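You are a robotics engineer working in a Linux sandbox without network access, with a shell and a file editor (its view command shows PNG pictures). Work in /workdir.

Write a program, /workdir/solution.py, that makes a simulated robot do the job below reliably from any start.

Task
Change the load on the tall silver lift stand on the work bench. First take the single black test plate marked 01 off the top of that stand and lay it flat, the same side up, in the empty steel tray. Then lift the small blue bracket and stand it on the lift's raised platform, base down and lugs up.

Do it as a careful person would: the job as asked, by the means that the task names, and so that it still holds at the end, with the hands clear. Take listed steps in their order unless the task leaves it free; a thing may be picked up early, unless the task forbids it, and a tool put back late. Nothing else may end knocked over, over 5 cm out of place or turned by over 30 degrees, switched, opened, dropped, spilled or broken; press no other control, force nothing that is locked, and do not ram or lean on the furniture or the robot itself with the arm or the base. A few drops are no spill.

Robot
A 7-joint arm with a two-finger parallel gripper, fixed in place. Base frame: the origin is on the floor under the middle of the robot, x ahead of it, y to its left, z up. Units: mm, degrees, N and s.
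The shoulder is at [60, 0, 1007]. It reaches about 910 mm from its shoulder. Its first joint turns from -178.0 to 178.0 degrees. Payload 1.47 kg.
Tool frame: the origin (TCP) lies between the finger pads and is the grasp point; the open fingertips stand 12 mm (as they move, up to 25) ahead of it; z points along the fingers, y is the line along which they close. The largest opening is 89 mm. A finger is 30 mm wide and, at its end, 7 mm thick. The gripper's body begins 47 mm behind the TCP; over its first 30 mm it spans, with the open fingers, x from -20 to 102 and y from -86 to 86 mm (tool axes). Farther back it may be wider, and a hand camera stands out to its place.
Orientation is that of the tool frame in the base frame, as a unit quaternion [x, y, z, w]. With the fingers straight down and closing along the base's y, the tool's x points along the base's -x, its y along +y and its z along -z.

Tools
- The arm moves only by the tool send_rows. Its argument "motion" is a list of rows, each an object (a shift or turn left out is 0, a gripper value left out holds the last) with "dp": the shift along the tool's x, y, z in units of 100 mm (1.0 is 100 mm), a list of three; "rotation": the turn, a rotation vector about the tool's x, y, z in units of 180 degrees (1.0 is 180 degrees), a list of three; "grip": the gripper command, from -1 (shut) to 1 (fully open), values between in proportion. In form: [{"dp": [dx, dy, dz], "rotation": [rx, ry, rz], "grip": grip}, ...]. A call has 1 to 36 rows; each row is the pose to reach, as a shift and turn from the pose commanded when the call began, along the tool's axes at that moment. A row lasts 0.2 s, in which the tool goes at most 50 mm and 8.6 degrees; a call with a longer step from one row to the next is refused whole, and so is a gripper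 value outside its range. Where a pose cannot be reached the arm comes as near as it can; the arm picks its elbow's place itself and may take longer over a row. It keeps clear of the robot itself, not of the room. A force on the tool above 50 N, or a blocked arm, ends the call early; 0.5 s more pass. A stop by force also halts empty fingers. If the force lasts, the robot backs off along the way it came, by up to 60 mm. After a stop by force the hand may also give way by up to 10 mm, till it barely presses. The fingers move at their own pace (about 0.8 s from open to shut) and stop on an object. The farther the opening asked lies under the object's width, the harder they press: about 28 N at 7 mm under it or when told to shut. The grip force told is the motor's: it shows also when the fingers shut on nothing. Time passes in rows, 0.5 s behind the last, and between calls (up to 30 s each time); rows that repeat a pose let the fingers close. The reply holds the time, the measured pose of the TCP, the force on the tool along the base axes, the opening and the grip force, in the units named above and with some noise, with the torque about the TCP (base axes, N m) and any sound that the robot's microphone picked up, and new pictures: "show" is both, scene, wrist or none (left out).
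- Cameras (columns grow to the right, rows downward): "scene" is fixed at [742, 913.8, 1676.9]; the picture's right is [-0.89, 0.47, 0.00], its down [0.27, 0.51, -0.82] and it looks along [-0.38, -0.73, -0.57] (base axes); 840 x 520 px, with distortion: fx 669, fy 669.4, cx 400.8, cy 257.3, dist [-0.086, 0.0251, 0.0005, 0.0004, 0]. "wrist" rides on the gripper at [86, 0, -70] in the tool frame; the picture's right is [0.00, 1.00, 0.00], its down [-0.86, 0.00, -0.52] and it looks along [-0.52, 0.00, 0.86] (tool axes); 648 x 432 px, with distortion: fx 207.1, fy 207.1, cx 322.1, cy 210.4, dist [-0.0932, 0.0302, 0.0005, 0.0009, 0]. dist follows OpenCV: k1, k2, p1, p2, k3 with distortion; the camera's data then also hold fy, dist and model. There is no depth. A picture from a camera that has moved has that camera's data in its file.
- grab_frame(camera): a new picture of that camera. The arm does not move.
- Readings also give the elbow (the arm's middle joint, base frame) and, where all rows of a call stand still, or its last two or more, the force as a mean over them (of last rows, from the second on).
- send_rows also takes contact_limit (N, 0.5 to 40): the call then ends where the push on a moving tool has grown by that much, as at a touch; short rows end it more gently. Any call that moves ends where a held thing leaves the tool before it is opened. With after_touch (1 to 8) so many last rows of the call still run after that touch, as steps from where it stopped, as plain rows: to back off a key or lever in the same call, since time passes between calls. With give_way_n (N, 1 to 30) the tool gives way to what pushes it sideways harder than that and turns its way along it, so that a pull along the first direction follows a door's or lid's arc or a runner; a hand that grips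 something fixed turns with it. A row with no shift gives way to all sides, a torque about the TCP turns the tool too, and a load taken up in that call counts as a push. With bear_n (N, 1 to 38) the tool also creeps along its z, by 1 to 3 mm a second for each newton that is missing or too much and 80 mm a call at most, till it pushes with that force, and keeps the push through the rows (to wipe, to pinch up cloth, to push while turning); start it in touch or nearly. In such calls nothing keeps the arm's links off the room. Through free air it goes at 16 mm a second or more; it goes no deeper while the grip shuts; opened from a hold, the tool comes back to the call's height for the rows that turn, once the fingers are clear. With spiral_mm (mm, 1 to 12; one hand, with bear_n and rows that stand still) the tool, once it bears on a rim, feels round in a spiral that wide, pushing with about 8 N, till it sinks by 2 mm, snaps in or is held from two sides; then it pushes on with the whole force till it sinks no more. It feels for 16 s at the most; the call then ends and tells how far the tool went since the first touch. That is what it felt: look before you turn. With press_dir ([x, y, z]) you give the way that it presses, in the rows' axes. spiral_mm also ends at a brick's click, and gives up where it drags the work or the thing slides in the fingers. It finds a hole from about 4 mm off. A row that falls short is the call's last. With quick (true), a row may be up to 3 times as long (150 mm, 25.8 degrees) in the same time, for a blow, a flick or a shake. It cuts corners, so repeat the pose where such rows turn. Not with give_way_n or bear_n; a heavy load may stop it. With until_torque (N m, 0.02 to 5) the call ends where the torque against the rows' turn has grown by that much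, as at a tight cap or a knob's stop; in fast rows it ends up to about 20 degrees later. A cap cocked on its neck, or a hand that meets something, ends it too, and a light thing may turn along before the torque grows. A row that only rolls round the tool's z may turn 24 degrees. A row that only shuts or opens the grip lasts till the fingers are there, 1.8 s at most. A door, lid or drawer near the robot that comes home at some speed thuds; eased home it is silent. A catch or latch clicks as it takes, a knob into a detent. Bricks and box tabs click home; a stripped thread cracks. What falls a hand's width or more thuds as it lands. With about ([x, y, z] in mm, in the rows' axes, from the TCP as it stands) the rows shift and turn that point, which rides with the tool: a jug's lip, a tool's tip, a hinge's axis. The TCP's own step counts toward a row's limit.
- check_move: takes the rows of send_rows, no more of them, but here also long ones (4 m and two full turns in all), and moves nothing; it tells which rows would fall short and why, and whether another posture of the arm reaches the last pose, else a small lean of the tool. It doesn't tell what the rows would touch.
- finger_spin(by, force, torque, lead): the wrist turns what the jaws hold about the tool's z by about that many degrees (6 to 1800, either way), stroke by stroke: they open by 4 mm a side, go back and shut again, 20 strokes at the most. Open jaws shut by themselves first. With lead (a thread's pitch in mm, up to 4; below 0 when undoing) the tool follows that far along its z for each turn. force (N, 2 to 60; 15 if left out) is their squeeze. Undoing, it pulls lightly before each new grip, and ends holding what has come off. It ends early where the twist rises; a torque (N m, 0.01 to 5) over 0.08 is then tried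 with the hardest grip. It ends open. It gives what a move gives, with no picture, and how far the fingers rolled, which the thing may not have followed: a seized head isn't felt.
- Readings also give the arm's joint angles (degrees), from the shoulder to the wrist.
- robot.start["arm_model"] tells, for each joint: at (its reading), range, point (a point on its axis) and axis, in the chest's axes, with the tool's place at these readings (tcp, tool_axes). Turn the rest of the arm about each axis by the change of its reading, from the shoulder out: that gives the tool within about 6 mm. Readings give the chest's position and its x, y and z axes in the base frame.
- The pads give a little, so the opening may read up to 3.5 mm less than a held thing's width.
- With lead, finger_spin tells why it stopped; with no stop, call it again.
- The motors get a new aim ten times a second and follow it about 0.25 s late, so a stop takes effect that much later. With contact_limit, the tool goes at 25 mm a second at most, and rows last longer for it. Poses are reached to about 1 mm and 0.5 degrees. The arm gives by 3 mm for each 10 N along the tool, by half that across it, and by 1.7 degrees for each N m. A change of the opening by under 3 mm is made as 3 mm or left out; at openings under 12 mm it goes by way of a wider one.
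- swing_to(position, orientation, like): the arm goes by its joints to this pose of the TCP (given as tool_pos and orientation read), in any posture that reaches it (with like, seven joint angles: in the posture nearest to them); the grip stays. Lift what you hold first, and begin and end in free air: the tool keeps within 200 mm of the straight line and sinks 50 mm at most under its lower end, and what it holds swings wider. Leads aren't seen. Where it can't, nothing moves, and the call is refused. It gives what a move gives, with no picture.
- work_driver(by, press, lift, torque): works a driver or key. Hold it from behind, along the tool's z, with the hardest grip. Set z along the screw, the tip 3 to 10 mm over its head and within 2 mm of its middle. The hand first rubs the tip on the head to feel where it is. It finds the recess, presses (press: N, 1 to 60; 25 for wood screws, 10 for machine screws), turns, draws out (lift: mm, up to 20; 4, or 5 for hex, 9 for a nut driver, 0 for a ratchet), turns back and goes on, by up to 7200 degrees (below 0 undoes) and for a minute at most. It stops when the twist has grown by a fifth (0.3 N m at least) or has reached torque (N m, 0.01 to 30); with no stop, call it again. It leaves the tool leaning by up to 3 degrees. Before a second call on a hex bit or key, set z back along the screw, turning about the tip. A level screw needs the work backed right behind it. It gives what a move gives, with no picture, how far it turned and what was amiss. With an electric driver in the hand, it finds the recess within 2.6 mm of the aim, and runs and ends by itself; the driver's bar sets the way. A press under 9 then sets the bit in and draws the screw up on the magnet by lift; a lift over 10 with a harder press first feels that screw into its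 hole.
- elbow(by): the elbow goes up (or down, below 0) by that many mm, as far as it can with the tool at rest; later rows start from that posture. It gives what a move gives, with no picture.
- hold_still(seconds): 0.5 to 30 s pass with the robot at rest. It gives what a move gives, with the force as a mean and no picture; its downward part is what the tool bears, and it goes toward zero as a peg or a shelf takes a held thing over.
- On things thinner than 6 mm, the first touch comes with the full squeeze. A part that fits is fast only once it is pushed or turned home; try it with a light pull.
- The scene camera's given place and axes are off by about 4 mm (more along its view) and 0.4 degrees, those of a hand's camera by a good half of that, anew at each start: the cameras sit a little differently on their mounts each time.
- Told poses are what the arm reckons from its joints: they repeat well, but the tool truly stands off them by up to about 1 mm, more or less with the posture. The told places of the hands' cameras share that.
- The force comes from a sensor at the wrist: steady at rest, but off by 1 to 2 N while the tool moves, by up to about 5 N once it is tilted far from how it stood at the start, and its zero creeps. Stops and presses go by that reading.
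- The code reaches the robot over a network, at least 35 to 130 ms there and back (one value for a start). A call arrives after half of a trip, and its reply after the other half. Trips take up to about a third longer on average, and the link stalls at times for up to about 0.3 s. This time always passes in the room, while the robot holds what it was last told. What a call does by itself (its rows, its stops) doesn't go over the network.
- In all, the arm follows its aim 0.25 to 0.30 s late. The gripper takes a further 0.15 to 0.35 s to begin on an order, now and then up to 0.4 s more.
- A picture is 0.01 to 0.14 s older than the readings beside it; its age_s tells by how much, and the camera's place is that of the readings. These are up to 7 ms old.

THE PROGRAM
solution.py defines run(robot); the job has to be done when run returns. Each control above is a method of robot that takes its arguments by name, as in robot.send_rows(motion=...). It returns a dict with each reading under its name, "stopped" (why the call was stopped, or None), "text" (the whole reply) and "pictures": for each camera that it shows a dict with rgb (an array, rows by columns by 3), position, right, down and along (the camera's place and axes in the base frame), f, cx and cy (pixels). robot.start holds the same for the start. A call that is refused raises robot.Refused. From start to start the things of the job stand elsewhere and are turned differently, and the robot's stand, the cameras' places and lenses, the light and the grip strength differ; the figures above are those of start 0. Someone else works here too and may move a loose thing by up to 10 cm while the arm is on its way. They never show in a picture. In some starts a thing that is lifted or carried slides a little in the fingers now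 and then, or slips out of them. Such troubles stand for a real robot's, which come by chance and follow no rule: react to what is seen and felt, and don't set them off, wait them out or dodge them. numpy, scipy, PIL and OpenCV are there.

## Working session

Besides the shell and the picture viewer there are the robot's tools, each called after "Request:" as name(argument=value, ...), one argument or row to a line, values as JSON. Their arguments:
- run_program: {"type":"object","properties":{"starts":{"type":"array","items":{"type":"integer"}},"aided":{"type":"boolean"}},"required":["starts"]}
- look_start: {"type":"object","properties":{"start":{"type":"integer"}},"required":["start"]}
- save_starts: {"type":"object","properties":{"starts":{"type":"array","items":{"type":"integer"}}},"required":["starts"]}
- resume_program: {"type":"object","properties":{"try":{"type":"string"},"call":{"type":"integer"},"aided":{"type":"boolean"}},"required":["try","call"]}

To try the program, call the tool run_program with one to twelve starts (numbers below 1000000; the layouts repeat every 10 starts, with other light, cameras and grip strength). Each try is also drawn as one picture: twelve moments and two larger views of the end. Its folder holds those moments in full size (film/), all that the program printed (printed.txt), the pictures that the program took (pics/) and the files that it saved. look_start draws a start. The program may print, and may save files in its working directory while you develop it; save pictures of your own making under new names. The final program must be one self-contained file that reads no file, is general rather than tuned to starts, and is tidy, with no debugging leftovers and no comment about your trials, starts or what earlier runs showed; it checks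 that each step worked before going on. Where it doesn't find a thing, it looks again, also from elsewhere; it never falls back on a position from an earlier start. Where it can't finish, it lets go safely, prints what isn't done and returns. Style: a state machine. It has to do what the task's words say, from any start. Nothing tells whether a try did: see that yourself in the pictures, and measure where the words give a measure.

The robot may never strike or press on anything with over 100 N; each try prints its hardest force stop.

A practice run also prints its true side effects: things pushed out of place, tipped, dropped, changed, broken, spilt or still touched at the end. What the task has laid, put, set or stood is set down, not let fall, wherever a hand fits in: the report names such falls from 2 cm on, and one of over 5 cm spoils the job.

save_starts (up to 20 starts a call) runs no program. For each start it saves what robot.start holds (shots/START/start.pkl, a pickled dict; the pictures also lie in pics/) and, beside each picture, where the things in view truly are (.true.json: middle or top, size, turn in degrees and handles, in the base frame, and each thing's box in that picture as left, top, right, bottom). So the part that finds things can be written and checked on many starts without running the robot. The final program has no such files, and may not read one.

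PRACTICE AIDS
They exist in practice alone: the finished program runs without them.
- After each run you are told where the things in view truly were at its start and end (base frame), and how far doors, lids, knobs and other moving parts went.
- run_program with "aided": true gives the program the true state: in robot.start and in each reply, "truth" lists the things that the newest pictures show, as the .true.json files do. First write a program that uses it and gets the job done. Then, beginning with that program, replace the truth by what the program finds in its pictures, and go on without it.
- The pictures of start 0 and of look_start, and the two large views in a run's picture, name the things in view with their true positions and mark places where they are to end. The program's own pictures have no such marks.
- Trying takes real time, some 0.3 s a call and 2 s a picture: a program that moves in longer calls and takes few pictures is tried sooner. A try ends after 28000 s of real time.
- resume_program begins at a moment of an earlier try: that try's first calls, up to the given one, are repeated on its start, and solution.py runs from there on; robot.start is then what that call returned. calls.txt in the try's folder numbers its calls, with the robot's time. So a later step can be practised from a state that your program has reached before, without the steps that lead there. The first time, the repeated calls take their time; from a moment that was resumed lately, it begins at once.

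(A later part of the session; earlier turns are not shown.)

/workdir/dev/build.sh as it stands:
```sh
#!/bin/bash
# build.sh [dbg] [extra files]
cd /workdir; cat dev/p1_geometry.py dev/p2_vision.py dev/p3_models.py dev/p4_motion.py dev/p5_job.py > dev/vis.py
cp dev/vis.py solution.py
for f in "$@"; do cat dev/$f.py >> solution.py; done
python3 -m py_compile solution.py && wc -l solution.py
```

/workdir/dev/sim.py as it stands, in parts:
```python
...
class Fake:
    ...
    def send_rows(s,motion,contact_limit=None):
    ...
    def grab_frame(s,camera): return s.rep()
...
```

View /workdir/pics/end023.png

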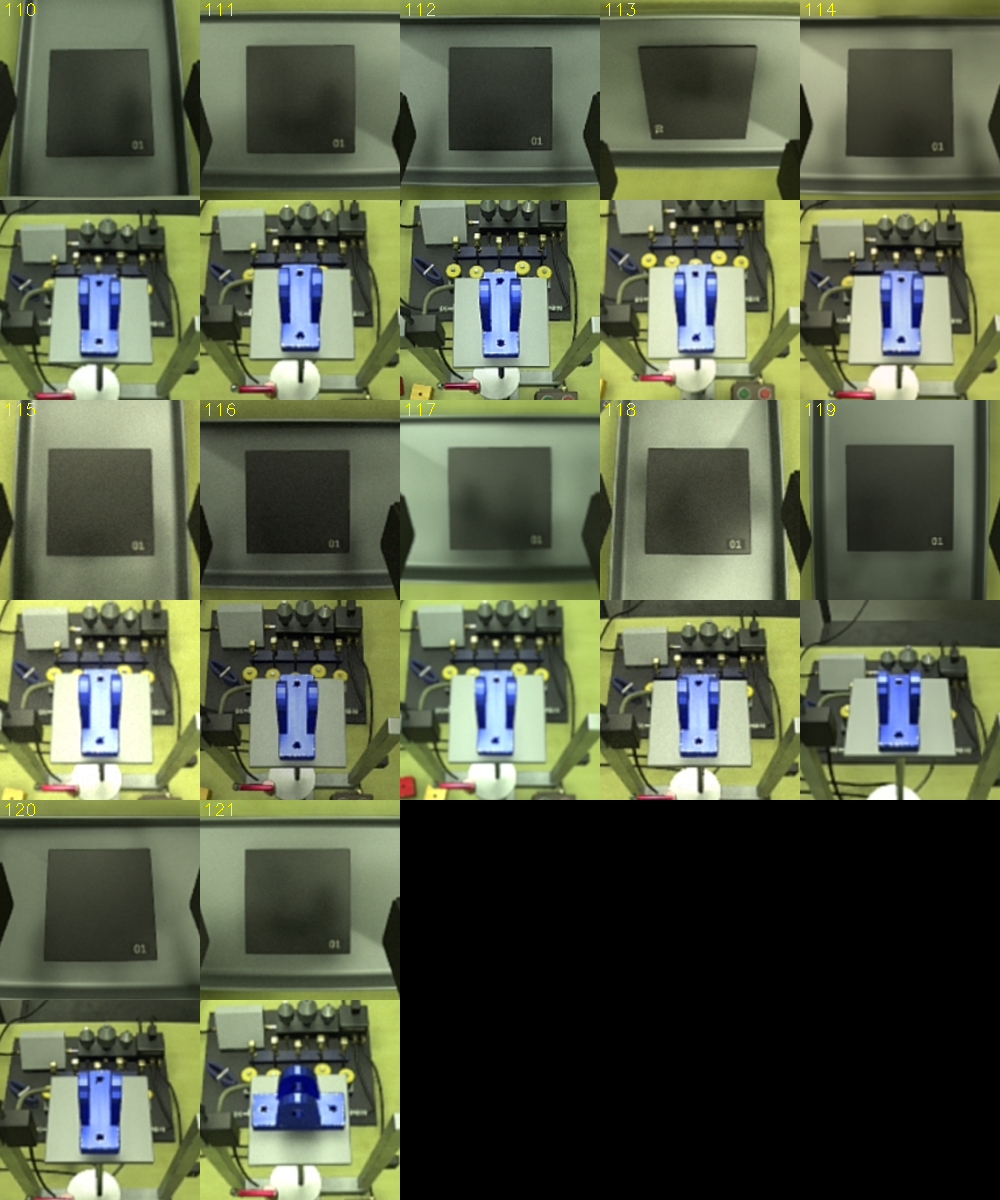

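View /workdir/pics/s115.png

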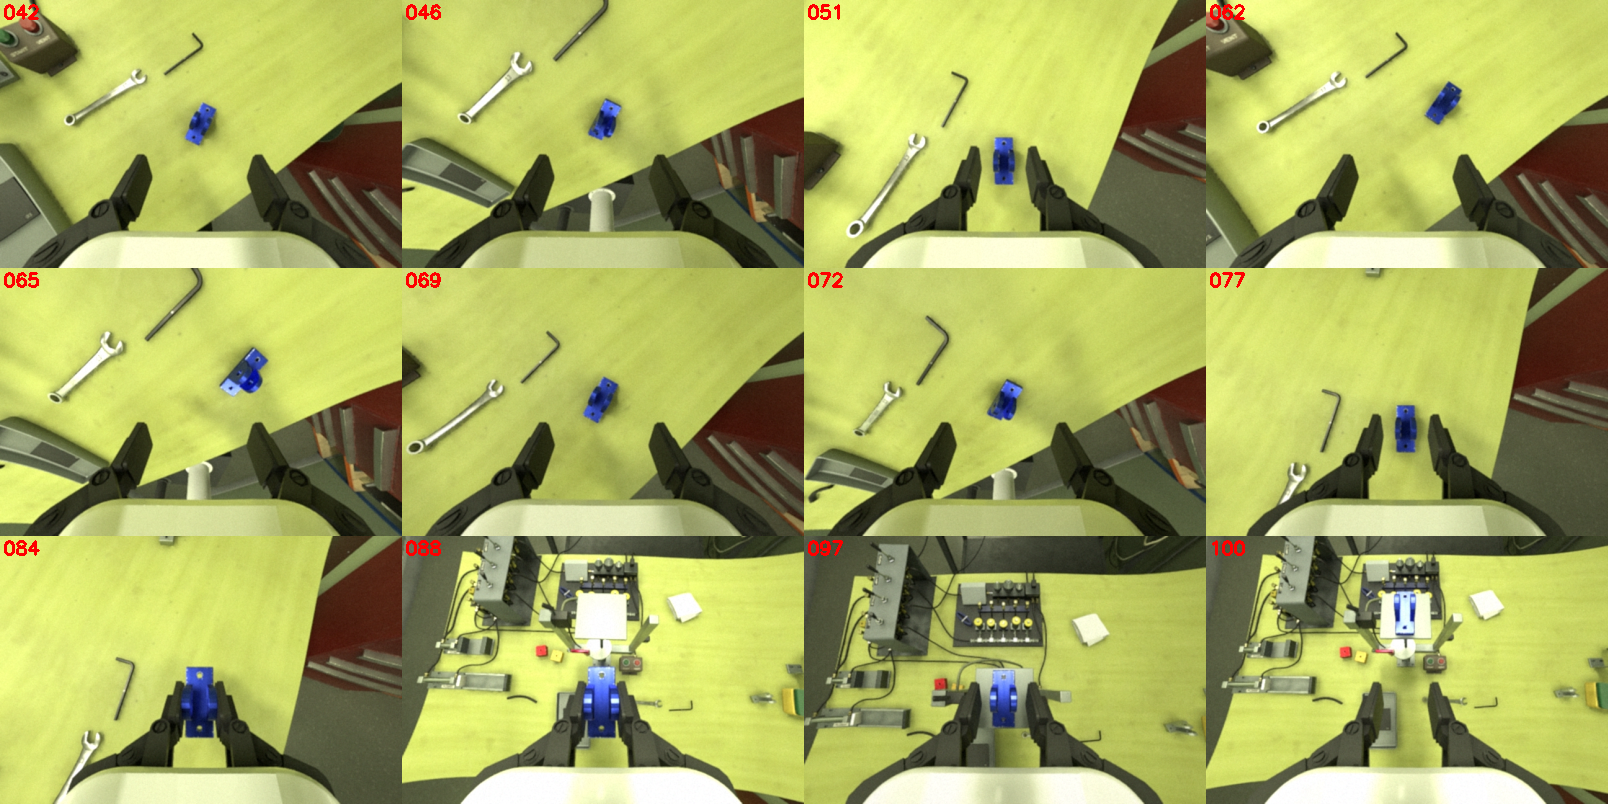

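View /workdir/pics/s121.png

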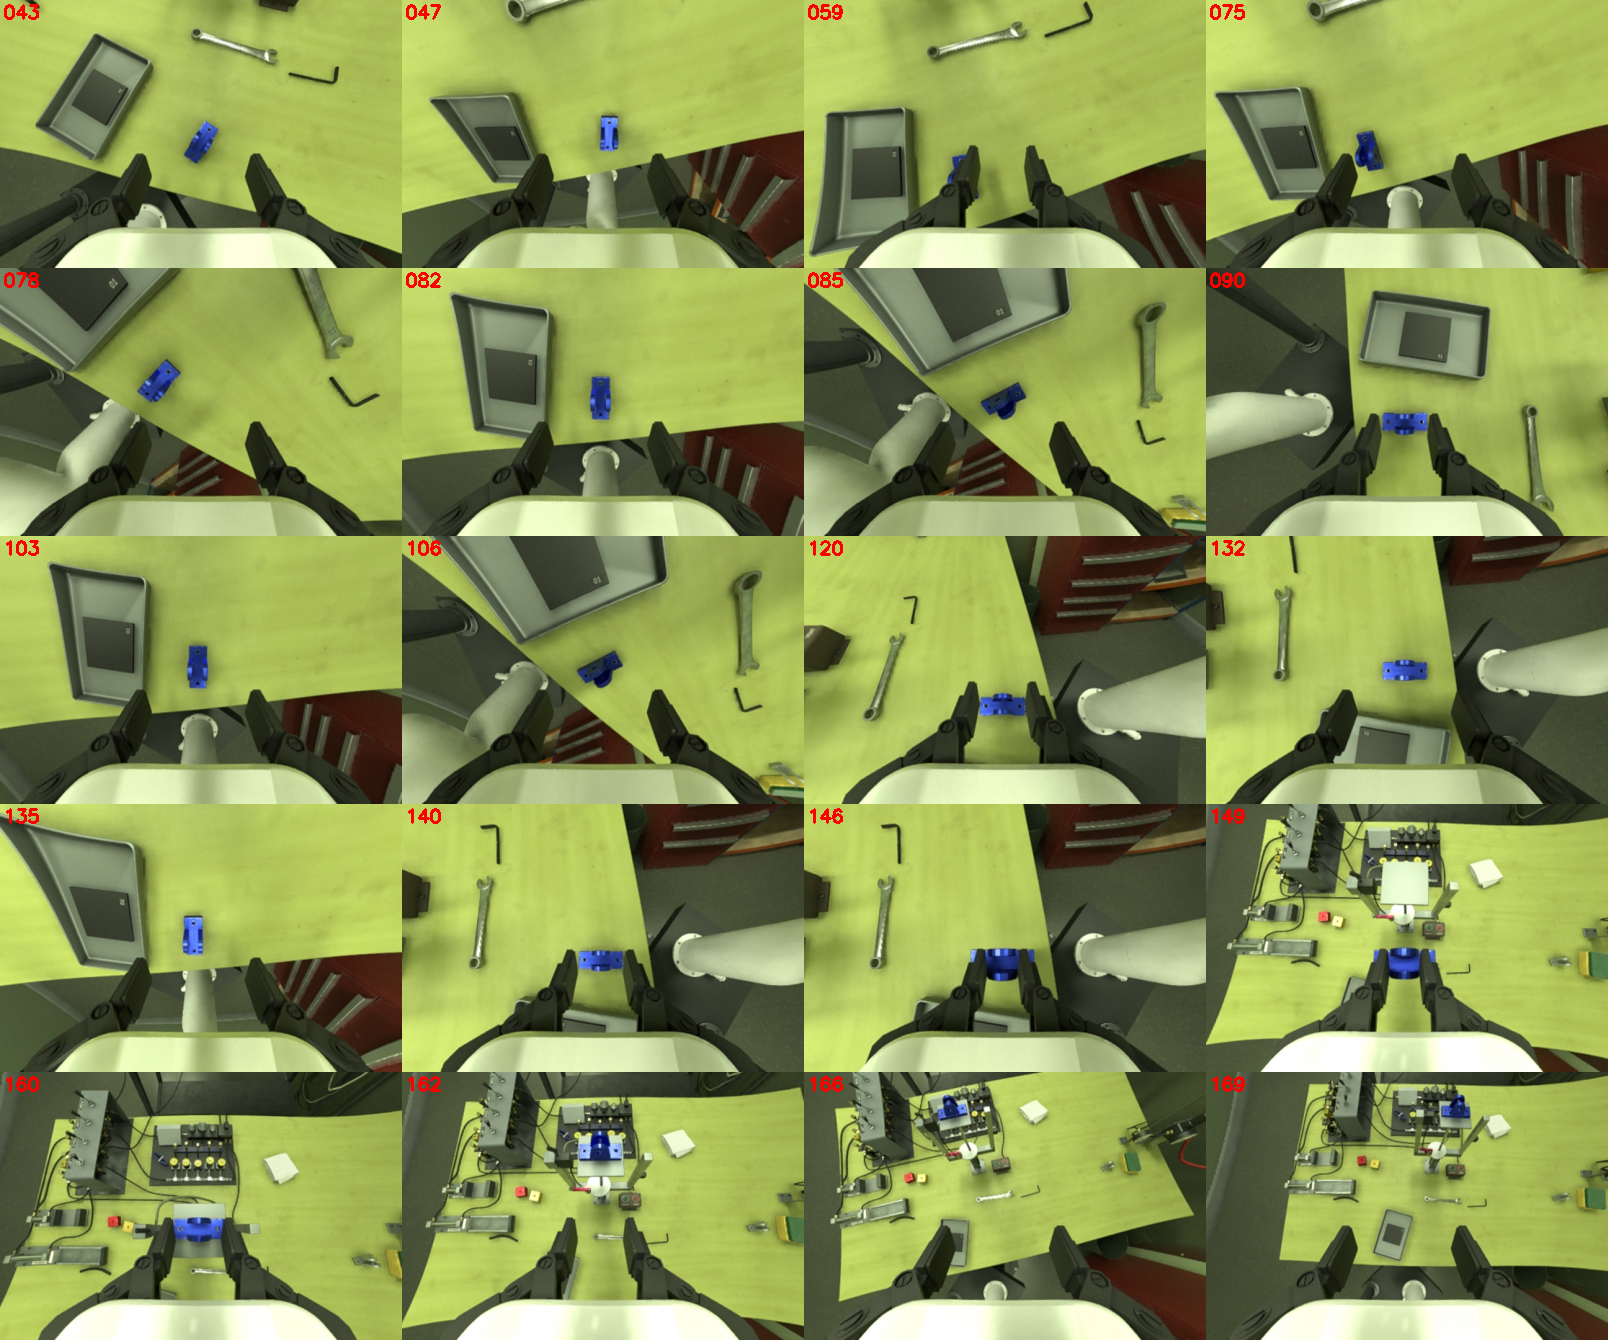

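```bash
cd /workdir && cat dev/dbg.py; sed -n 70,125p runs/023_start121/calls.txt | tr '\n' ';'
```

```text
# ================================================================ DEV ONLY
import time as _time, traceback as _tb
np.set_printoptions(precision=1, suppress=True, linewidth=170)
TRUTH = {}; LAST = {'n': 0, 'state': []}
import pickle as _pk
def _platen():
    return (TRUTH.get('lift platen') or {}).get('now')
_look = Rig.look
def _new_look(rig):
    g0 = rig.grip; v = _look(rig); LAST['n'] += 1; job = LAST['job']
    print(f"    view {LAST['n']:03d}", '' if not rig.held else f"held {_desc(rig.held_pose)} change {np.round(difference(g0.tool, rig.grip.tool), 1).tolist()}" + _tr('black test plate' if rig.held is job.plate else 'small blue bracket'))
    _pk.dump(dict(pic=LAST['pic'], tool=rig.pose, opening=rig.opening, held=rig.held and rig.held.name, held_pose=rig.held and rig.held_pose, grip0=g0 and g0.tool,
                  offsets=list(rig.offsets), truth=dict(TRUTH), state=list(LAST['state']), lift=rig.room.lift, tray=rig.room.tray,
                  plate=job.plate.pose, bracket=job.bracket.pose), open(f"v_{LAST['n']:03d}.pkl", 'wb'))
    return v
Rig.look = _new_look
class _Spy:
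    def __init__(s, robot):
        s.r = robot; s.start = robot.start; s.Refused = robot.Refused; s.note(robot.start)
    def note(s, rep):
        for t in rep.get('truth') or []: TRUTH[t['name']] = t
        return rep
    def __getattr__(s, name):
        def f(**k):
            try: rep = s.note(getattr(s.r, name)(**k))
            except s.Refused as e: print('    REFUSED', name, e); raise
            if name == 'check_move':
                if 'every row' not in rep['text']: print('    check:', rep['text'][:150])
            elif name == 'grab_frame': LAST['pic'] = rep['pictures'][k['camera']]; LAST['camera'] = k['camera']
            else: print(f"    {name[:5]} n={len(k.get('motion', []))} t={rep['time_s']} p={rep['tool_pos']} F={rep['wrist_force']} w={rep['opening']} J={np.round(rep['joint angles']).astype(int).tolist()} L={_platen()} {(rep['stopped'] or '')[:50]}")
            return rep
        return f
def _desc(T): return f"{T[:3,3]} yaw {heading(T[:3,0]):.1f} slope {slope(T):.1f}"
def _tr(n):
    t = TRUTH.get(n); return '' if not t else f" TRUE {t.get('centre', t.get('top'))} {t.get('yaw')} tilt {t.get('tilt')} {t.get('foot_top_z')}"
def _wrap(name):
    old = getattr(Job, name)
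    def new(self, *a):
        t0 = _time.process_time(); name.startswith('refit') or print(f'>> {name}'); LAST['state'].append(name)
        try: return old(self, *a)
        finally:
            LAST['state'].pop()
            l = self.to_do[0] if self.to_do else self.bracket
            if name in ('check', 'inspect') and l is self.bracket and l.pose is None: l = self.plate
            if l.pose is not None and name not in ('refit_tray', 'refit_platform'): print(f'<< {name} cpu {_time.process_time()-t0:.1f} {l.name} {_desc(l.pose)}' + _tr('black test plate' if l is self.plate else 'small blue bracket'))
            if name in ('survey', 'refit_platform', 'refit_tray', 'find_tray') and self.room.tray is not None and self.room.lift is not None: print('   tray', _desc(self.room.tray), _tr('parts tray'), 'lift', _desc(self.room.lift))
    setattr(Job, name, new)
for _n in 'survey search inspect pick carry lower check review give_up find_tray refit_load refit_platform refit_tray'.split(): _wrap(_n)
_pp = plan_pick
def plan_pick(rig, load):
    w = _pp(rig, load); z = w.tool[:3, 2]
    print(f'   PLAN pick az {heading(w.tool[:3,0]+z):.0f} tilt {np.degrees(np.arctan2(w.tool[2,0], -z[2])):.0f} width {w.grip.width} at {w.grip.tool[:3,3]} cost {w.cost:.2f} J {w.joints.round()}'); return w
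_pl = plan_place
def plan_place(rig, load, aside):
    w = _pl(rig, load, aside); f = w.final; z = w.tool[:3, 2]
    print(f'   PLAN place final {f} {w.tool[:3,3]} az {heading(w.tool[:3,0]+z):.0f} tilt {np.degrees(np.arctan2(w.tool[2,0], -z[2])):.0f} cost {w.cost:.2f} J {w.joints.round()}'); return w
_fo = fit_outline
def fit_outline(shape, pose, views, cue, freedom, reach=8.0):
    import sys
    f = _fo(shape, pose, views, cue, freedom, reach); who = sys._getframe(1).f_code.co_name
    if who not in ('mount_offset', '<listcomp>', 'match_bracket', 'find_rectangle'): print(f'      fit {who} {cue} support {f.support:.2f} seen {f.seen:.2f} moved {np.round(distance(pose, f.pose), 1)}')
    return f
_mb = match_bracket
def match_bracket(views, spot, z):
    r = _mb(views, spot, z); print(f'      match_bracket {r[0]:.2f} {_desc(r[1])}'); return r
def run(robot):
    job = LAST['job'] = Job(_Spy(robot))
    try: job.run()
    finally: print('\n' * 60, 'END', {k.name: v for k, v in job.tries.items() if v}, 'todo', [l.name for l in job.to_do], ' ' * 3000)
70 99.5 s grab_frame;71 104.0 s check_move;72 106.5 s send_rows;73 108.5 s send_rows;74 108.6 s grab_frame;75 109.4 s send_rows;76 111.4 s send_rows;77 116.0 s send_rows;78 117.6 s send_rows;79 119.0 s send_rows;80 120.7 s send_rows;81 120.8 s check_move;82 124.9 s send_rows;83 126.5 s send_rows;84 126.6 s grab_frame;85 126.8 s check_move;86 130.0 s send_rows;87 130.1 s grab_frame;88 135.0 s check_move;89 135.0 s check_move;90 136.4 s send_rows;91 138.2 s swing_to;92 139.8 s swing_to;93 141.5 s swing_to;94 143.2 s swing_to;95 143.3 s check_move;96 144.7 s send_rows;97 146.2 s send_rows;98 147.0 s send_rows;99 147.1 s grab_frame;100 147.9 s send_rows;101 149.9 s send_rows;102 154.5 s send_rows;103 156.4 s send_rows;104 158.1 s send_rows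;105 159.4 s send_rows;106 159.5 s check_move;107 160.9 s send_rows;108 163.1 s send_rows;109 163.1 s grab_frame;110 163.4 s check_move;111 167.8 s send_rows;112 167.8 s grab_frame;113 172.2 s check_move;114 176.5 s send_rows;115 178.1 s send_rows;116 178.1 s grab_frame;117 180.2 s send_rows;118 184.8 s send_rows;119 186.2 s send_rows;120 189.3 s send_rows;121 189.4 s grab_frame;122 189.8 s check_move;123 194.4 s send_rows;124 194.5 s grab_frame;125 197.2 s send_rows;
```

```bash
cd /workdir && dev/build.sh dbg
```

```text
1670 solution.py
```

Request:
run_program(
  starts=[121,109],
  aided=true,
)

```text
start 121: the program ran to its end; ended at 261 s after 169 calls; force stops 0; side effects: none; picture: runs/024_start121/film.png
truly, at the start (base frame, mm): black test plate middle [561.0, 407.0, 1216.0], turned -43.0 degrees; parts tray top [214.0, 302.0, 903.0], turned 30.0 degrees; small blue bracket middle [332.0, 133.0, 919.0], turned 26.0 degrees; lift platen top top [561.0, 407.0, 1213.0], turned -45.0 degrees; lift platen middle [561.0, 407.0, 1181.0], slid to 100.0 (shut 0.0, open 100.0)
truly, at the end (base frame, mm): black test plate middle [214.0, 302.0, 906.0], turned -61.0 degrees; parts tray top [214.0, 302.0, 903.0], turned 30.0 degrees; small blue bracket middle [562.0, 409.0, 1231.0], turned -135.0 degrees; lift platen top top [561.0, 407.0, 1212.0], turned -45.0 degrees; lift platen middle [561.0, 407.0, 1180.0], slid to 98.6 (shut 0.0, open 100.0)
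truly, parts that move: lift platen slides from 0 (shut) to 100 (open) mm: 100 at the start, 98.6 to 100 on the way, 98.6 at the end; air start button slides from 0 (shut) to 3 (open) mm: -0 at the start, -0 to -0 on the way, -0 at the end; air vent button slides from 0 (shut) to 3 (open) mm: -0 at the start, -0 to -0 on the way, -0 at the end; lift lever turns from -25 (shut) to 25 (open) degrees: 25 at the start, 25 to 25 on the way, 25 at the end

start 109: the program ran to its end; ended at 119 s after 69 calls; force stops 0; side effects: none; picture: runs/024_start109/film.png
truly, at the start (base frame, mm): black test plate middle [561.0, 408.0, 1216.0], turned -43.0 degrees; parts tray top [312.0, 359.0, 903.0], turned -125.0 degrees; small blue bracket middle [354.0, 35.0, 919.0], turned -57.0 degrees; lift platen top top [561.0, 408.0, 1213.0], turned -45.0 degrees; lift platen middle [561.0, 408.0, 1181.0], slid to 100.0 (shut 0.0, open 100.0)
truly, at the end (base frame, mm): black test plate middle [312.0, 360.0, 906.0], turned -35.0 degrees; parts tray top [312.0, 359.0, 903.0], turned -125.0 degrees; small blue bracket middle [561.0, 408.0, 1232.0], turned 45.0 degrees; lift platen top top [561.0, 408.0, 1213.0], turned -45.0 degrees; lift platen middle [561.0, 408.0, 1181.0], slid to 99.6 (shut 0.0, open 100.0)
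truly, parts that move: lift platen slides from 0 (shut) to 100 (open) mm: 100 at the start, 99.6 to 100 on the way, 99.6 at the end; air start button slides from 0 (shut) to 3 (open) mm: -0 at the start, -0 to -0 on the way, -0 at the end; air vent button slides from 0 (shut) to 3 (open) mm: -0 at the start, -0 to -0 on the way, -0 at the end; lift lever turns from -25 (shut) to 25 (open) degrees: 25 at the start, 25 to 25 on the way, 25 at the end; pusher slides from 0 (shut) to 112 (open) mm: 0 at the start, 0 to 0 on the way, 0 at the end
```

```bash
cd /workdir && cp dev/final_v1.py solution.py; grep -v '^\s*$' runs/024_start121/printed.txt | cut -c1-210 | sed -n 60,330p
```

```text
>> pick
   PLAN pick az 120 tilt 40 width 80.0 at [ 0.   1.2 19.3] cost 5.40 J [  17.   -5.   -2.  107.   38.   90. -110.]
    send_ n=12 t=74.5 p=[492.3, 332.8, 986.4] F=[0.0, 1.1, 0.3] w=88.8 J=[66, 25, -54, 97, 58, 88, -122] L=99.6 
    send_ n=2 t=76.0 p=[492.2, 332.8, 986.6] F=[-0.2, 0.9, 0.4] w=86.0 J=[66, 25, -54, 97, 58, 88, -122] L=99.6 
    view 010 
      fit refit_load colour support 1.00 seen 1.00 moved [0.5 0.1]
<< refit_load cpu 0.1 the test plate [492.9 331.4 902.5] yaw 30.4 slope 0.0 TRUE [494.0, 332.0, 902.0] -60.0 tilt 0 [900.0, 905.0]
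    send_ n=7 t=78.1 p=[492.3, 332.8, 960.6] F=[0.1, 0.8, 0.2] w=86.0 J=[65, 27, -52, 99, 59, 86, -124] L=99.6 
    send_ n=20 t=82.7 p=[492.8, 332.4, 921.8] F=[-0.1, 0.6, 0.3] w=86.0 J=[64, 30, -51, 102, 62, 83, -128] L=99.6 
    send_ n=2 t=84.8 p=[492.8, 332.1, 922.2] F=[-0.3, 0.8, 0.8] w=80.1 J=[64, 30, -51, 102, 62, 83, -128] L=99.6 
    send_ n=13 t=87.9 p=[491.5, 332.7, 986.2] F=[-0.3, 0.7, -0.2] w=80.1 J=[66, 25, -54, 97, 58, 88, -122] L=99.6 
      fit measure_hold colour support 0.96 seen 0.81 moved [0.5 0.7]
      fit measure_hold colour support 0.97 seen 0.81 moved [11.1  0.5]
      fit measure_hold colour support 0.48 seen 0.87 moved [16.8  9.6]
    view 011 held [491.8 331.5 966.7] yaw 30.8 slope 0.4 change [[0.4, 0.0, 0.6], [0.0, -0.7, 0.0]] TRUE [492.0, 332.0, 967.0] -59.0 tilt 0 [964.0, 970.0]
<< pick cpu 1.5 the test plate [492.9 331.4 902.5] yaw 30.4 slope 0.0 TRUE [492.0, 332.0, 967.0] -59.0 tilt 0 [964.0, 970.0]
>> carry
   PLAN place final True [214.4 304.9 925.5] az 120 tilt 39 cost 0.53 J [ 39. -38.  -0. 138.  40.  77. -89.]
    send_ n=11 t=91.2 p=[214.2, 305.6, 989.6] F=[-0.2, 0.7, -0.1] w=80.1 J=[74, -41, -28, 155, 24, 50, -84] L=99.6 
    send_ n=7 t=93.2 p=[215.2, 304.8, 956.0] F=[-0.3, 0.6, 0.0] w=80.1 J=[76, -39, -31, 158, 26, 45, -88] L=99.6 
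      fit measure_hold colour support 0.95 seen 0.82 moved [0.3 0.5]
      fit measure_hold colour support 0.95 seen 0.82 moved [10.7  0.6]
      fit measure_hold colour support 0.53 seen 0.89 moved [16.1  9.8]
    view 012 held [215.5 303.7 936.2] yaw 29.8 slope 0.6 change [[-0.1, 0.0, -0.5], [0.0, 0.5, 0.0]] TRUE [216.0, 304.0, 936.0] -60.0 tilt 1 [933.0, 939.0]
      fit refit_tray yellow support 1.00 seen 0.55 moved [2.3 0.2]
   tray [214.3 301.3 900. ] yaw 30.0 slope 0.0  TRUE [214.0, 302.0, 903.0] 30.0 tilt None None lift [ 560.8  407.3 1213.5] yaw 47.0 slope 0.0
    send_ n=1 t=94.1 p=[213.6, 303.1, 956.0] F=[-0.3, 0.8, 0.1] w=80.1 J=[75, -39, -31, 158, 26, 46, -88] L=99.6 
    send_ n=1 t=94.9 p=[214.1, 301.8, 956.0] F=[-0.2, 0.7, -0.1] w=80.1 J=[76, -39, -32, 159, 26, 46, -89] L=99.6 
<< carry cpu 0.4 the test plate [492.9 331.4 902.5] yaw 30.4 slope 0.0 TRUE [214.0, 301.0, 936.0] -60.0 tilt 0 [934.0, 939.0]
>> lower
    send_ n=8 t=97.1 p=[214.6, 302.2, 934.8] F=[-0.1, 0.9, 0.0] w=80.1 J=[77, -37, -34, 160, 28, 42, -92] L=99.6 
    send_ n=18 t=99.8 p=[213.6, 302.1, 926.4] F=[-0.2, 0.4, 0.7] w=80.1 J=[78, -36, -34, 161, 29, 41, -94] L=99.6 stopped in row 11: the force on the tool changed b
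    send_ n=1 t=100.7 p=[213.5, 302.3, 929.3] F=[-0.2, 0.7, -0.2] w=80.1 J=[78, -37, -34, 161, 29, 41, -93] L=99.6 
    send_ n=12 t=102.3 p=[214.4, 301.9, 926.3] F=[-0.1, 0.3, 1.2] w=80.1 J=[78, -36, -34, 161, 29, 41, -94] L=99.6 stopped in row 5: the force on the tool changed by
    send_ n=2 t=103.7 p=[214.4, 301.9, 926.3] F=[-0.2, 0.6, 0.3] w=86.0 J=[78, -36, -34, 161, 29, 41, -94] L=99.6 
<< lower cpu 0.0 the test plate [214.3 301.3 905.5] yaw 30.0 slope 0.0 TRUE [214.0, 302.0, 906.0] -61.0 tilt 0 [904.0, 909.0]
>> check
    send_ n=13 t=106.9 p=[213.9, 302.3, 990.1] F=[-0.1, 0.7, 0.0] w=86.0 J=[74, -42, -29, 155, 25, 51, -85] L=99.6 
    view 013 
      fit check colour support 1.00 seen 1.00 moved [0.3 0.4]
      fit refit_tray yellow support 1.00 seen 0.73 moved [0.4 0.1]
   tray [214.1 301.6 900. ] yaw 30.0 slope 0.0  TRUE [214.0, 302.0, 903.0] 30.0 tilt None None lift [ 560.8  407.3 1213.5] yaw 47.0 slope 0.0
<< check cpu 0.1 the test plate [214.  301.4 905.5] yaw 29.6 slope 0.0 TRUE [214.0, 302.0, 906.0] -61.0 tilt 0 [904.0, 909.0]
>> inspect
    send_ n=19 t=111.7 p=[332.8, 148.8, 1030.5] F=[-0.2, 0.0, -0.1] w=86.0 J=[22, -47, 5, 149, 5, 63, -4] L=99.6 
    send_ n=2 t=113.2 p=[332.8, 148.8, 1030.4] F=[0.1, -0.1, -0.1] w=88.8 J=[22, -47, 5, 149, 5, 63, -4] L=99.6 
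    view 014 
    send_ n=13 t=116.7 p=[340.0, 174.8, 1027.1] F=[0.3, 0.4, 0.0] w=88.8 J=[37, -29, -4, 134, -2, 75, -55] L=99.6 
    view 015 
      match_bracket 0.89 [331.9 132.8 900. ] yaw 26.7 slope 0.0
<< inspect cpu 1.2 the blue bracket [331.9 132.8 900. ] yaw 26.7 slope 0.0 TRUE [332.0, 133.0, 919.0] 26.0 tilt 0 [900.0, 938.0]
>> pick
   PLAN pick az 27 tilt 35 width 28 at [-6.2  0.  31.8] cost 2.68 J [  75.  -42.  -20.  130.  146.  -62. -141.]
    send_ n=3 t=122.6 p=[339.3, 174.3, 1099.9] F=[0.3, 0.0, 0.1] w=88.8 J=[37, -28, -4, 122, -2, 87, -55] L=99.6 
    swing n=0 t=124.5 p=[382.2, 347.3, 1285.5] F=[-0.6, 0.7, 0.1] w=88.8 J=[50, -33, -9, 124, 47, 38, -83] L=99.6 
    swing n=0 t=126.4 p=[469.2, 229.6, 1307.6] F=[-0.4, 0.1, 0.0] w=88.8 J=[64, -38, -15, 128, 91, -13, -108] L=99.6 
    swing n=0 t=128.2 p=[326.4, 130.0, 1100.2] F=[0.1, -0.2, 0.1] w=88.8 J=[77, -42, -20, 130, 145, -62, -140] L=99.6 
    send_ n=5 t=129.8 p=[326.3, 129.9, 995.9] F=[0.0, -0.1, 0.0] w=88.8 J=[72, -43, -20, 149, 139, -46, -132] L=99.6 
    send_ n=2 t=131.4 p=[326.0, 129.6, 996.5] F=[0.0, 0.0, 0.1] w=44.0 J=[72, -43, -20, 149, 139, -46, -132] L=99.6 
    view 016 
      fit refit_load warmth support 0.00 seen 1.00 moved [2.2 8.4]
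<< refit_load cpu 0.1 the blue bracket [331.9 132.8 900. ] yaw 26.7 slope 0.0 TRUE [309.0, 83.0, 919.0] 29.0 tilt 0 [900.0, 938.0]
<< pick cpu 4.2 the blue bracket [331.9 132.8 900. ] yaw 26.7 slope 0.0 TRUE [309.0, 83.0, 919.0] 29.0 tilt 0 [900.0, 938.0]
PICK: the blue bracket is not where it was
>> inspect
    send_ n=5 t=133.7 p=[326.2, 129.8, 1100.5] F=[0.0, -0.2, 0.1] w=44.0 J=[78, -42, -21, 130, 145, -63, -140] L=99.6 
    swing n=0 t=135.4 p=[456.5, 165.5, 1301.6] F=[0.8, 0.6, -0.1] w=44.0 J=[57, -45, -12, 132, 99, -18, -97] L=99.6 
    swing n=0 t=137.1 p=[387.2, 258.4, 1307.6] F=[-0.8, 0.5, -0.3] w=44.0 J=[32, -47, 0, 135, 55, 30, -54] L=99.6 
    swing n=0 t=138.9 p=[326.4, 129.1, 1099.5] F=[0.3, 0.0, 0.1] w=44.0 J=[10, -49, 9, 138, 10, 76, -10] L=99.6 
    send_ n=4 t=140.4 p=[327.3, 129.8, 1013.2] F=[0.1, 0.1, 0.2] w=44.0 J=[12, -51, 11, 153, 11, 63, -10] L=99.6 
    send_ n=2 t=142.2 p=[326.8, 129.9, 1012.8] F=[0.0, 0.0, 0.3] w=88.5 J=[12, -51, 11, 153, 11, 63, -10] L=99.6 
    view 017 
    send_ n=13 t=145.7 p=[334.0, 156.2, 1010.7] F=[0.1, 0.3, 0.0] w=88.5 J=[27, -32, 2, 139, 1, 73, -58] L=99.6 
    view 018 
      match_bracket 0.87 [308.9  82.2 900. ] yaw 28.9 slope 0.0
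<< inspect cpu 1.5 the blue bracket [308.9  82.2 900. ] yaw 28.9 slope 0.0 TRUE [309.0, 83.0, 919.0] 29.0 tilt 0 [900.0, 938.0]
>> inspect
    send_ n=14 t=150.1 p=[302.7, 79.8, 1011.7] F=[0.2, 0.2, 0.2] w=88.5 J=[7, -62, 8, 158, 9, 69, -8] L=99.6 
    view 019 
    send_ n=13 t=153.6 p=[314.0, 104.9, 1010.2] F=[0.3, 0.3, 0.0] w=88.5 J=[25, -41, -2, 145, -1, 76, -55] L=99.6 
    view 020 
      match_bracket 0.90 [309.   82.7 900. ] yaw 28.9 slope 0.0
<< inspect cpu 1.2 the blue bracket [309.   82.7 900. ] yaw 28.9 slope 0.0 TRUE [309.0, 83.0, 919.0] 29.0 tilt 0 [900.0, 938.0]
>> pick
   PLAN pick az -151 tilt 40 width 28 at [ 6.9 -0.  31.2] cost 2.96 J [-71. -39.  68. 103.  10. 124. 137.]
    send_ n=4 t=159.2 p=[313.9, 104.7, 1100.8] F=[0.2, 0.2, 0.0] w=88.5 J=[25, -39, -2, 129, -1, 90, -55] L=99.6 
    swing n=0 t=161.0 p=[302.9, 87.8, 1127.4] F=[0.2, -0.1, -0.1] w=88.5 J=[2, -39, 16, 122, 1, 99, -7] L=99.6 
    swing n=0 t=162.7 p=[297.0, 85.2, 1133.6] F=[0.5, -0.5, 0.1] w=88.5 J=[-21, -39, 33, 116, 4, 107, 42] L=99.6 
    swing n=0 t=164.4 p=[301.9, 88.0, 1122.3] F=[0.8, 0.5, -0.3] w=88.5 J=[-46, -39, 51, 110, 7, 116, 89] L=99.6 
    swing n=0 t=166.1 p=[314.7, 86.5, 1099.9] F=[0.9, 0.6, -0.2] w=88.5 J=[-71, -40, 68, 104, 10, 124, 136] L=99.6 
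    send_ n=5 t=167.8 p=[315.4, 84.9, 995.9] F=[1.2, 0.6, 0.0] w=88.5 J=[-70, -44, 74, 119, 17, 110, 138] L=99.6 
    send_ n=2 t=169.6 p=[315.3, 85.0, 996.0] F=[1.1, 0.7, -0.1] w=44.5 J=[-70, -44, 74, 119, 17, 110, 138] L=99.6 
    send_ n=1 t=170.3 p=[315.6, 86.0, 997.0] F=[1.0, 0.6, 0.0] w=44.5 J=[-70, -44, 74, 119, 17, 110, 138] L=99.6 
    view 021 
      fit refit_load warmth support 0.96 seen 1.00 moved [0.6 0. ]
<< refit_load cpu 0.1 the blue bracket [309.6  82.4 900. ] yaw 28.9 slope 0.0 TRUE [309.0, 83.0, 919.0] 29.0 tilt 0 [900.0, 938.0]
    send_ n=7 t=172.4 p=[315.2, 86.1, 969.8] F=[1.0, 0.8, -0.1] w=44.5 J=[-70, -45, 77, 122, 19, 107, 138] L=99.6 
    send_ n=20 t=177.0 p=[315.8, 85.1, 930.9] F=[1.1, 0.5, 0.0] w=44.5 J=[-72, -46, 82, 125, 22, 102, 139] L=99.6 
    send_ n=2 t=178.6 p=[315.7, 85.0, 930.9] F=[1.0, 0.5, 0.2] w=28.0 J=[-72, -46, 82, 125, 22, 102, 139] L=99.6 
    send_ n=13 t=181.8 p=[315.3, 85.6, 996.3] F=[1.0, 0.5, -0.9] w=28.0 J=[-70, -44, 74, 119, 17, 110, 138] L=99.6 
      fit measure_hold warmth support 0.41 seen 0.45 moved [5.1 0.8]
      fit measure_hold warmth support 0.73 seen 0.55 moved [14.4  9.1]
      fit measure_hold warmth support 0.67 seen 0.66 moved [8.5 0.1]
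    view 022 held [308.8  83.  940. ] yaw 28.9 slope 8.5 change [[22.9, 0.0, -14.5], [-0.0, -9.1, -0.0]] TRUE [310.0, 82.0, 953.0] 31.0 tilt 1 [934.0, 972.0]
<< pick cpu 3.7 the blue bracket [309.6  82.4 900. ] yaw 28.9 slope 0.0 TRUE [310.0, 82.0, 953.0] 31.0 tilt 1 [934.0, 972.0]
>> lower
    send_ n=11 t=184.8 p=[308.8, 81.6, 966.7] F=[0.8, 0.6, -0.2] w=28.0 J=[-62, -48, 67, 129, 23, 102, 136] L=99.6 
    send_ n=18 t=186.5 p=[309.4, 81.7, 962.8] F=[0.9, 0.4, 0.3] w=28.0 J=[-62, -48, 68, 129, 23, 101, 137] L=99.6 stopped in row 6: the force on the tool changed by
    send_ n=1 t=187.3 p=[309.1, 81.5, 965.8] F=[0.8, 0.6, -0.6] w=28.0 J=[-62, -48, 67, 129, 23, 102, 136] L=99.6 
    send_ n=17 t=189.0 p=[308.8, 81.3, 962.9] F=[1.1, 0.6, 0.0] w=28.0 J=[-62, -48, 68, 129, 23, 101, 137] L=99.6 stopped in row 6: the force on the tool changed by
    send_ n=2 t=190.4 p=[308.8, 81.2, 962.8] F=[0.9, 0.6, -0.2] w=44.5 J=[-62, -48, 68, 129, 23, 101, 136] L=99.6 
<< lower cpu 0.0 the blue bracket [309.6  82.4 900. ] yaw 28.9 slope 0.0 TRUE [307.0, 80.0, 919.0] 30.0 tilt 0 [900.0, 938.0]
>> inspect
    send_ n=3 t=191.7 p=[315.6, 86.0, 996.8] F=[0.9, 0.8, -0.2] w=44.5 J=[-70, -44, 74, 118, 17, 110, 138] L=99.6 
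    send_ n=34 t=199.2 p=[303.6, 79.3, 1012.3] F=[0.0, 0.2, 0.1] w=44.5 J=[20, -61, -1, 158, -2, 68, 1] L=99.6 
    send_ n=2 t=200.8 p=[303.6, 79.3, 1012.3] F=[0.0, 0.3, 0.0] w=88.8 J=[20, -61, -1, 158, -2, 68, 1] L=99.6 
    view 023 
    send_ n=13 t=204.3 p=[326.8, 66.6, 1010.1] F=[0.3, 0.3, 0.2] w=88.8 J=[1, -42, 10, 144, 7, 77, 48] L=99.6 
    view 024 
      match_bracket 0.90 [306.8  79.7 900. ] yaw 30.4 slope 0.0
<< inspect cpu 1.3 the blue bracket [306.8  79.7 900. ] yaw 30.4 slope 0.0 TRUE [307.0, 80.0, 919.0] 30.0 tilt 0 [900.0, 938.0]
>> pick
   PLAN pick az -150 tilt 40 width 28 at [ 6.9 -0.  31.2] cost 2.38 J [-71. -43.  67. 104.  10. 124. 132.]
    send_ n=4 t=210.8 p=[326.5, 66.4, 1099.8] F=[0.5, 0.2, 0.0] w=88.8 J=[0, -40, 9, 128, 6, 91, 49] L=99.6 
    swing n=0 t=212.4 p=[307.0, 68.0, 1122.9] F=[0.4, 0.7, 0.2] w=88.8 J=[-35, -41, 38, 116, 8, 107, 91] L=99.6 
    swing n=0 t=214.0 p=[312.7, 83.3, 1100.3] F=[1.1, 0.8, -0.1] w=88.8 J=[-72, -43, 67, 104, 10, 124, 132] L=99.6 
    send_ n=5 t=215.6 p=[312.5, 83.6, 995.6] F=[0.9, 0.6, -0.1] w=88.8 J=[-70, -48, 73, 120, 18, 111, 134] L=99.6 
    send_ n=2 t=217.2 p=[312.5, 83.6, 995.7] F=[1.0, 0.6, 0.0] w=44.0 J=[-70, -48, 73, 120, 18, 111, 134] L=99.6 
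    view 025 
      fit refit_load warmth support 0.96 seen 1.00 moved [0.5 0.1]
<< refit_load cpu 0.1 the blue bracket [306.6  79.2 900. ] yaw 30.5 slope 0.0 TRUE [307.0, 80.0, 919.0] 30.0 tilt 0 [900.0, 938.0]
    send_ n=1 t=218.1 p=[313.2, 82.6, 996.6] F=[1.2, 0.9, 0.2] w=44.0 J=[-70, -48, 73, 119, 18, 111, 134] L=99.6 
    send_ n=7 t=220.1 p=[312.7, 82.6, 970.5] F=[1.1, 0.7, -0.1] w=44.0 J=[-71, -49, 76, 122, 20, 108, 134] L=99.6 
    send_ n=20 t=224.7 p=[312.3, 82.8, 930.8] F=[0.8, 0.8, 0.2] w=44.0 J=[-71, -50, 80, 126, 23, 102, 135] L=99.6 
    send_ n=2 t=226.3 p=[312.4, 82.7, 930.9] F=[1.0, 1.2, 0.6] w=28.0 J=[-71, -50, 80, 126, 23, 102, 135] L=99.6 
    send_ n=13 t=229.4 p=[312.3, 83.1, 996.4] F=[1.0, 0.9, -0.9] w=28.0 J=[-70, -48, 73, 119, 18, 111, 134] L=99.6 
      fit measure_hold warmth support 1.00 seen 0.41 moved [0.8 1.4]
      fit measure_hold warmth support 1.00 seen 0.40 moved [9.9 0.9]
      fit measure_hold warmth support 0.96 seen 0.41 moved [20.   2.2]
    view 026 held [307.   79.9 965.7] yaw 30.5 slope 1.9 change [[1.2, -0.0, 1.0], [-0.0, -1.4, 0.0]] TRUE [307.0, 80.0, 984.0] 31.0 tilt 1 [965.0, 1004.0]
<< pick cpu 4.6 the blue bracket [306.6  79.2 900. ] yaw 30.5 slope 0.0 TRUE [307.0, 80.0, 984.0] 31.0 tilt 1 [965.0, 1004.0]
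>> carry
   PLAN place final True [ 557.4  403.4 1244.9] az 47 tilt 38 cost 0.80 J [ 34. -14.   0.  95.  10.  62. -15.]
    send_ n=5 t=231.6 p=[312.2, 82.9, 1100.0] F=[0.9, 0.8, -0.9] w=28.0 J=[-71, -43, 67, 104, 10, 124, 131] L=99.6 
    swing n=0 t=233.4 p=[367.6, 136.9, 1177.3] F=[0.4, 0.0, -0.8] w=28.0 J=[-35, -33, 44, 101, 9, 103, 83] L=99.6 
    swing n=0 t=235.2 p=[423.6, 209.9, 1248.7] F=[-0.4, -0.2, -0.5] w=28.0 J=[-2, -24, 23, 98, 10, 82, 34] L=99.6 
    swing n=0 t=236.9 p=[472.4, 312.3, 1286.8] F=[-0.5, 0.4, 0.0] w=28.0 J=[33, -14, 1, 95, 10, 62, -16] L=99.6 
      fit measure_hold warmth support 0.90 seen 0.45 moved [5.8 3.3]
      fit measure_hold warmth support 0.90 seen 0.47 moved [4.3 1.7]
      fit measure_hold warmth support 0.88 seen 0.49 moved [14.   0.4]
    view 027 held [ 476.5  316.9 1250.2] yaw -132.9 slope 3.3 change [[4.7, -0.0, -4.0], [-0.0, -3.3, 0.0]] TRUE [478.0, 317.0, 1270.0] -133.0 tilt 2 [1250.0, 1291.0]
      fit refit_platform colour support 0.99 seen 1.00 moved [1.7 1.7]
   tray [214.1 301.6 900. ] yaw 30.0 slope 0.0  TRUE [214.0, 302.0, 903.0] 30.0 tilt None None lift [ 561.   408.3 1214.9] yaw 45.3 slope 0.0
    send_ n=10 t=239.8 p=[558.6, 405.1, 1284.5] F=[-0.2, 0.2, -0.5] w=28.0 J=[35, 16, 4, 58, 4, 71, -7] L=99.6 
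<< carry cpu 0.7 the blue bracket [306.6  79.2 900. ] yaw 30.5 slope 0.0 TRUE [563.0, 409.0, 1265.0] -135.0 tilt 1 [1245.0, 1285.0]
>> lower
    send_ n=8 t=242.0 p=[558.4, 404.8, 1260.7] F=[-0.6, 0.1, -0.3] w=28.0 J=[34, 13, 4, 67, 4, 66, -8] L=99.6 
    send_ n=17 t=245.1 p=[558.1, 405.0, 1251.1] F=[-0.3, 0.0, -0.4] w=28.0 J=[34, 12, 4, 69, 4, 64, -8] L=98.9 stopped in row 13: the force on the tool changed b
    send_ n=1 t=245.9 p=[558.1, 405.0, 1254.4] F=[-0.3, 0.0, -0.6] w=28.0 J=[34, 13, 4, 68, 4, 65, -8] L=98.9 
    send_ n=11 t=247.9 p=[558.4, 405.5, 1251.1] F=[-0.1, 0.0, 0.1] w=28.0 J=[34, 12, 4, 69, 4, 64, -8] L=98.6 stopped in row 7: the force on the tool changed by
    send_ n=2 t=249.5 p=[558.0, 405.2, 1251.4] F=[-0.1, 0.3, 0.2] w=43.7 J=[34, 12, 4, 70, 4, 64, -8] L=98.6 
<< lower cpu 0.0 the blue bracket [ 561.   408.3 1214.9] yaw -134.7 slope 0.0 TRUE [562.0, 409.0, 1231.0] -135.0 tilt 0 [1212.0, 1250.0]
>> check
    send_ n=7 t=251.4 p=[558.2, 405.6, 1284.1] F=[-0.4, -0.1, 0.2] w=43.7 J=[35, 16, 4, 57, 3, 72, -7] L=98.6 
    view 028 
    send_ n=14 t=254.9 p=[470.3, 316.0, 1294.4] F=[-0.1, 0.2, 0.2] w=43.7 J=[32, -10, 3, 88, 7, 68, -11] L=98.6 
    view 029 
      fit check warmth support 0.93 seen 1.00 moved [1.3 0.1]
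<< check cpu 0.2 the blue bracket [ 562.   409.1 1215.1] yaw -134.8 slope 0.0 TRUE [562.0, 409.0, 1231.0] -135.0 tilt 0 [1212.0, 1250.0]
>> review
    send_ n=8 t=257.4 p=[386.4, 152.1, 1369.4] F=[0.0, 0.1, 0.0] w=43.7 J=[26, -34, -3, 96, 5, 79, -9] L=98.6 
    send_ n=2 t=258.9 p=[386.7, 152.5, 1369.0] F=[-0.3, 0.1, 0.0] w=88.8 J=[26, -34, -3, 96, 5, 79, -9] L=98.6 
    view 030 
    send_ n=7 t=261.1 p=[275.0, 288.0, 1369.0] F=[-0.1, 0.0, 0.3] w=88.8 J=[30, -36, 12, 96, 9, 79, -2] L=98.6 
    view 031 
      fit refit_tray yellow support 1.00 seen 1.00 moved [2.1 0.1]
   tray [215.1 303.4 900. ] yaw 29.9 slope 0.0  TRUE [214.0, 302.0, 903.0] 30.0 tilt None None lift [ 561.   408.3 1214.9] yaw 45.3 slope 0.0
      fit review colour support 1.00 seen 1.00 moved [2.  0.1]
      fit review warmth support 0.86 seen 1.00 moved [1.1 0.5]
<< review cpu 0.3 the blue bracket [ 562.   409.1 1215.1] yaw -134.8 slope 0.0 TRUE [562.0, 409.0, 1231.0] -135.0 tilt 0 [1212.0, 1250.0]
 END {'SURVEY': 1, 'INSPECT': 6, 'PICK': 6, 'CARRY': 2, 'LOWER': 3, 'CHECK': 2, 'REVIEW': 1} todo []                                                                                                              
```

```bash
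cd /workdir && cat > solution.py <<'EOF'
def show(tag, r):
    print(tag, {k: r[k] for k in ('tool_pos', 'orientation', 'wrist_force', 'opening', 'gripper_force', 'stopped') if k in r})
    for t in r.get('truth') or []:
        if 'bracket' in t['name']: print('   ', {k: t.get(k) for k in ('centre', 'yaw', 'tilt', 'foot_top_z')})
def run(robot):
    show('start', robot.start)
    show('look', robot.grab_frame(camera='wrist'))
    show('shut', robot.send_rows(motion=[{'grip': -1}] * 2, show='both'))
    show('wait', robot.send_rows(motion=[{'grip': -1}] * 4, show='wrist'))
    show('open', robot.send_rows(motion=[{'grip': 0.05}] * 2, show='wrist'))
EOF
```

```text
(no output)
```

Request:
resume_program(
  try="023_start121",
  call=77,
  aided=true,
)

```text
start 121: the program ran to its end; ended at 120 s after 4 calls; force stops 0; side effects: blue part was dragged, not carried; picture: runs/025_start121/film.png
truly, at the start (base frame, mm): black test plate middle [561.0, 407.0, 1216.0], turned -43.0 degrees; parts tray top [214.0, 302.0, 903.0], turned 30.0 degrees; small blue bracket middle [332.0, 133.0, 919.0], turned 26.0 degrees; lift platen top top [561.0, 407.0, 1213.0], turned -45.0 degrees; lift platen middle [561.0, 407.0, 1181.0], slid to 100.0 (shut 0.0, open 100.0)
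truly, at the end (base frame, mm): black test plate middle [214.0, 302.0, 906.0], turned 30.0 degrees; parts tray top [214.0, 302.0, 903.0], turned 30.0 degrees; small blue bracket middle [274.0, 169.0, 919.0], turned 38.0 degrees; lift platen top top [561.0, 407.0, 1213.0], turned -45.0 degrees; steel parts tray middle [214.0, 302.0, 911.0], turned 30.0 degrees; spanner middle [482.0, 256.0, 904.0], turned -48.0 degrees; hex key middle [588.0, 136.0, 902.0], turned -42.0 degrees; air start button middle [611.0, 331.0, 938.0], slid to -0.0 (shut 0.0, open 3.0); air vent button middle [639.0, 303.0, 938.0], slid to -0.0 (shut 0.0, open 3.0); hose offcut middle [160.0, 569.0, 905.0], turned -45.0 degrees; lift platen middle [561.0, 407.0, 1181.0], slid to 99.9 (shut 0.0, open 100.0); spacer block middle [371.0, 598.0, 912.0], turned -57.0 degrees
truly, parts that move: lift platen slides from 0 (shut) to 100 (open) mm: 100 at the start, 99.9 to 100 on the way, 99.9 at the end; air start button slides from 0 (shut) to 3 (open) mm: -0 at the start, -0 to -0 on the way, -0 at the end; air vent button slides from 0 (shut) to 3 (open) mm: -0 at the start, -0 to -0 on the way, -0 at the end; lift lever turns from -25 (shut) to 25 (open) degrees: 25 at the start, 25 to 25 on the way, 25 at the end
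start {'tool_pos': [279.6, 161.6, 937.9], 'orientation': [0.413, 0.859, 0.132, -0.272], 'wrist_force': [-0.2, 0.5, 0.5], 'opening': 45.9, 'gripper_force': 0.0, 'stopped': None}
    {'centre': [275.0, 169.0, 919.0], 'yaw': 38.0, 'tilt': 0, 'foot_top_z': [900.0, 938.0]}
look {'stopped': None}
    {'centre': [275.0, 169.0, 919.0], 'yaw': 38.0, 'tilt': 0, 'foot_top_z': [900.0, 938.0]}
shut {'tool_pos': [279.6, 161.5, 937.8], 'orientation': [0.413, 0.859, 0.133, -0.272], 'wrist_force': [0.2, 0.6, 0.7], 'opening': 33.3, 'gripper_force': 19.4, 'stopped': None}
    {'centre': [274.0, 169.0, 919.0], 'yaw': 38.0, 'tilt': 0, 'foot_top_z': [900.0, 938.0]}
wait {'tool_pos': [279.6, 161.5, 937.8], 'orientation': [0.413, 0.859, 0.133, -0.272], 'wrist_force': [-0.1, 0.6, 0.4], 'opening': 33.3, 'gripper_force': 20.5, 'stopped': None}
    {'centre': [274.0, 169.0, 919.0], 'yaw': 38.0, 'tilt': 0, 'foot_top_z': [900.0, 938.0]}
open {'tool_pos': [279.6, 161.5, 937.8], 'orientation': [0.413, 0.859, 0.132, -0.271], 'wrist_force': [-0.2, 0.7, 0.5], 'opening': 47.3, 'gripper_force': 0.0, 'stopped': None}
    {'centre': [274.0, 169.0, 919.0], 'yaw': 38.0, 'tilt': 0, 'foot_top_z': [900.0, 938.0]}
```

```bash
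cd /workdir && cp dev/final_v1.py solution.py && ls runs/025_start121/pics | grep png && python3 - <<'EOF'
import cv2, numpy as np, glob, json, sys
sys.path.insert(0,'dev'); import vis
fs = sorted(glob.glob('runs/025_start121/pics/*_wrist.png'))[-4:]
ims=[cv2.resize(cv2.imread(f)[170:340,220:430],None,fx=3.5,fy=3.5,interpolation=cv2.INTER_CUBIC) for f in fs[:2]]
ims2=[cv2.resize(cv2.imread(f'runs/023_start121/pics/{n}_wrist.png')[170:340,220:430],None,fx=3.5,fy=3.5,interpolation=cv2.INTER_CUBIC) for n in ('146','160')]
cv2.imwrite('pics/flank.png', np.vstack([np.hstack(ims),np.hstack(ims2)]))
EOF
```

```text
097_wrist.png
098_scene.png
098_wrist.png
099_wrist.png
100_wrist.png
```

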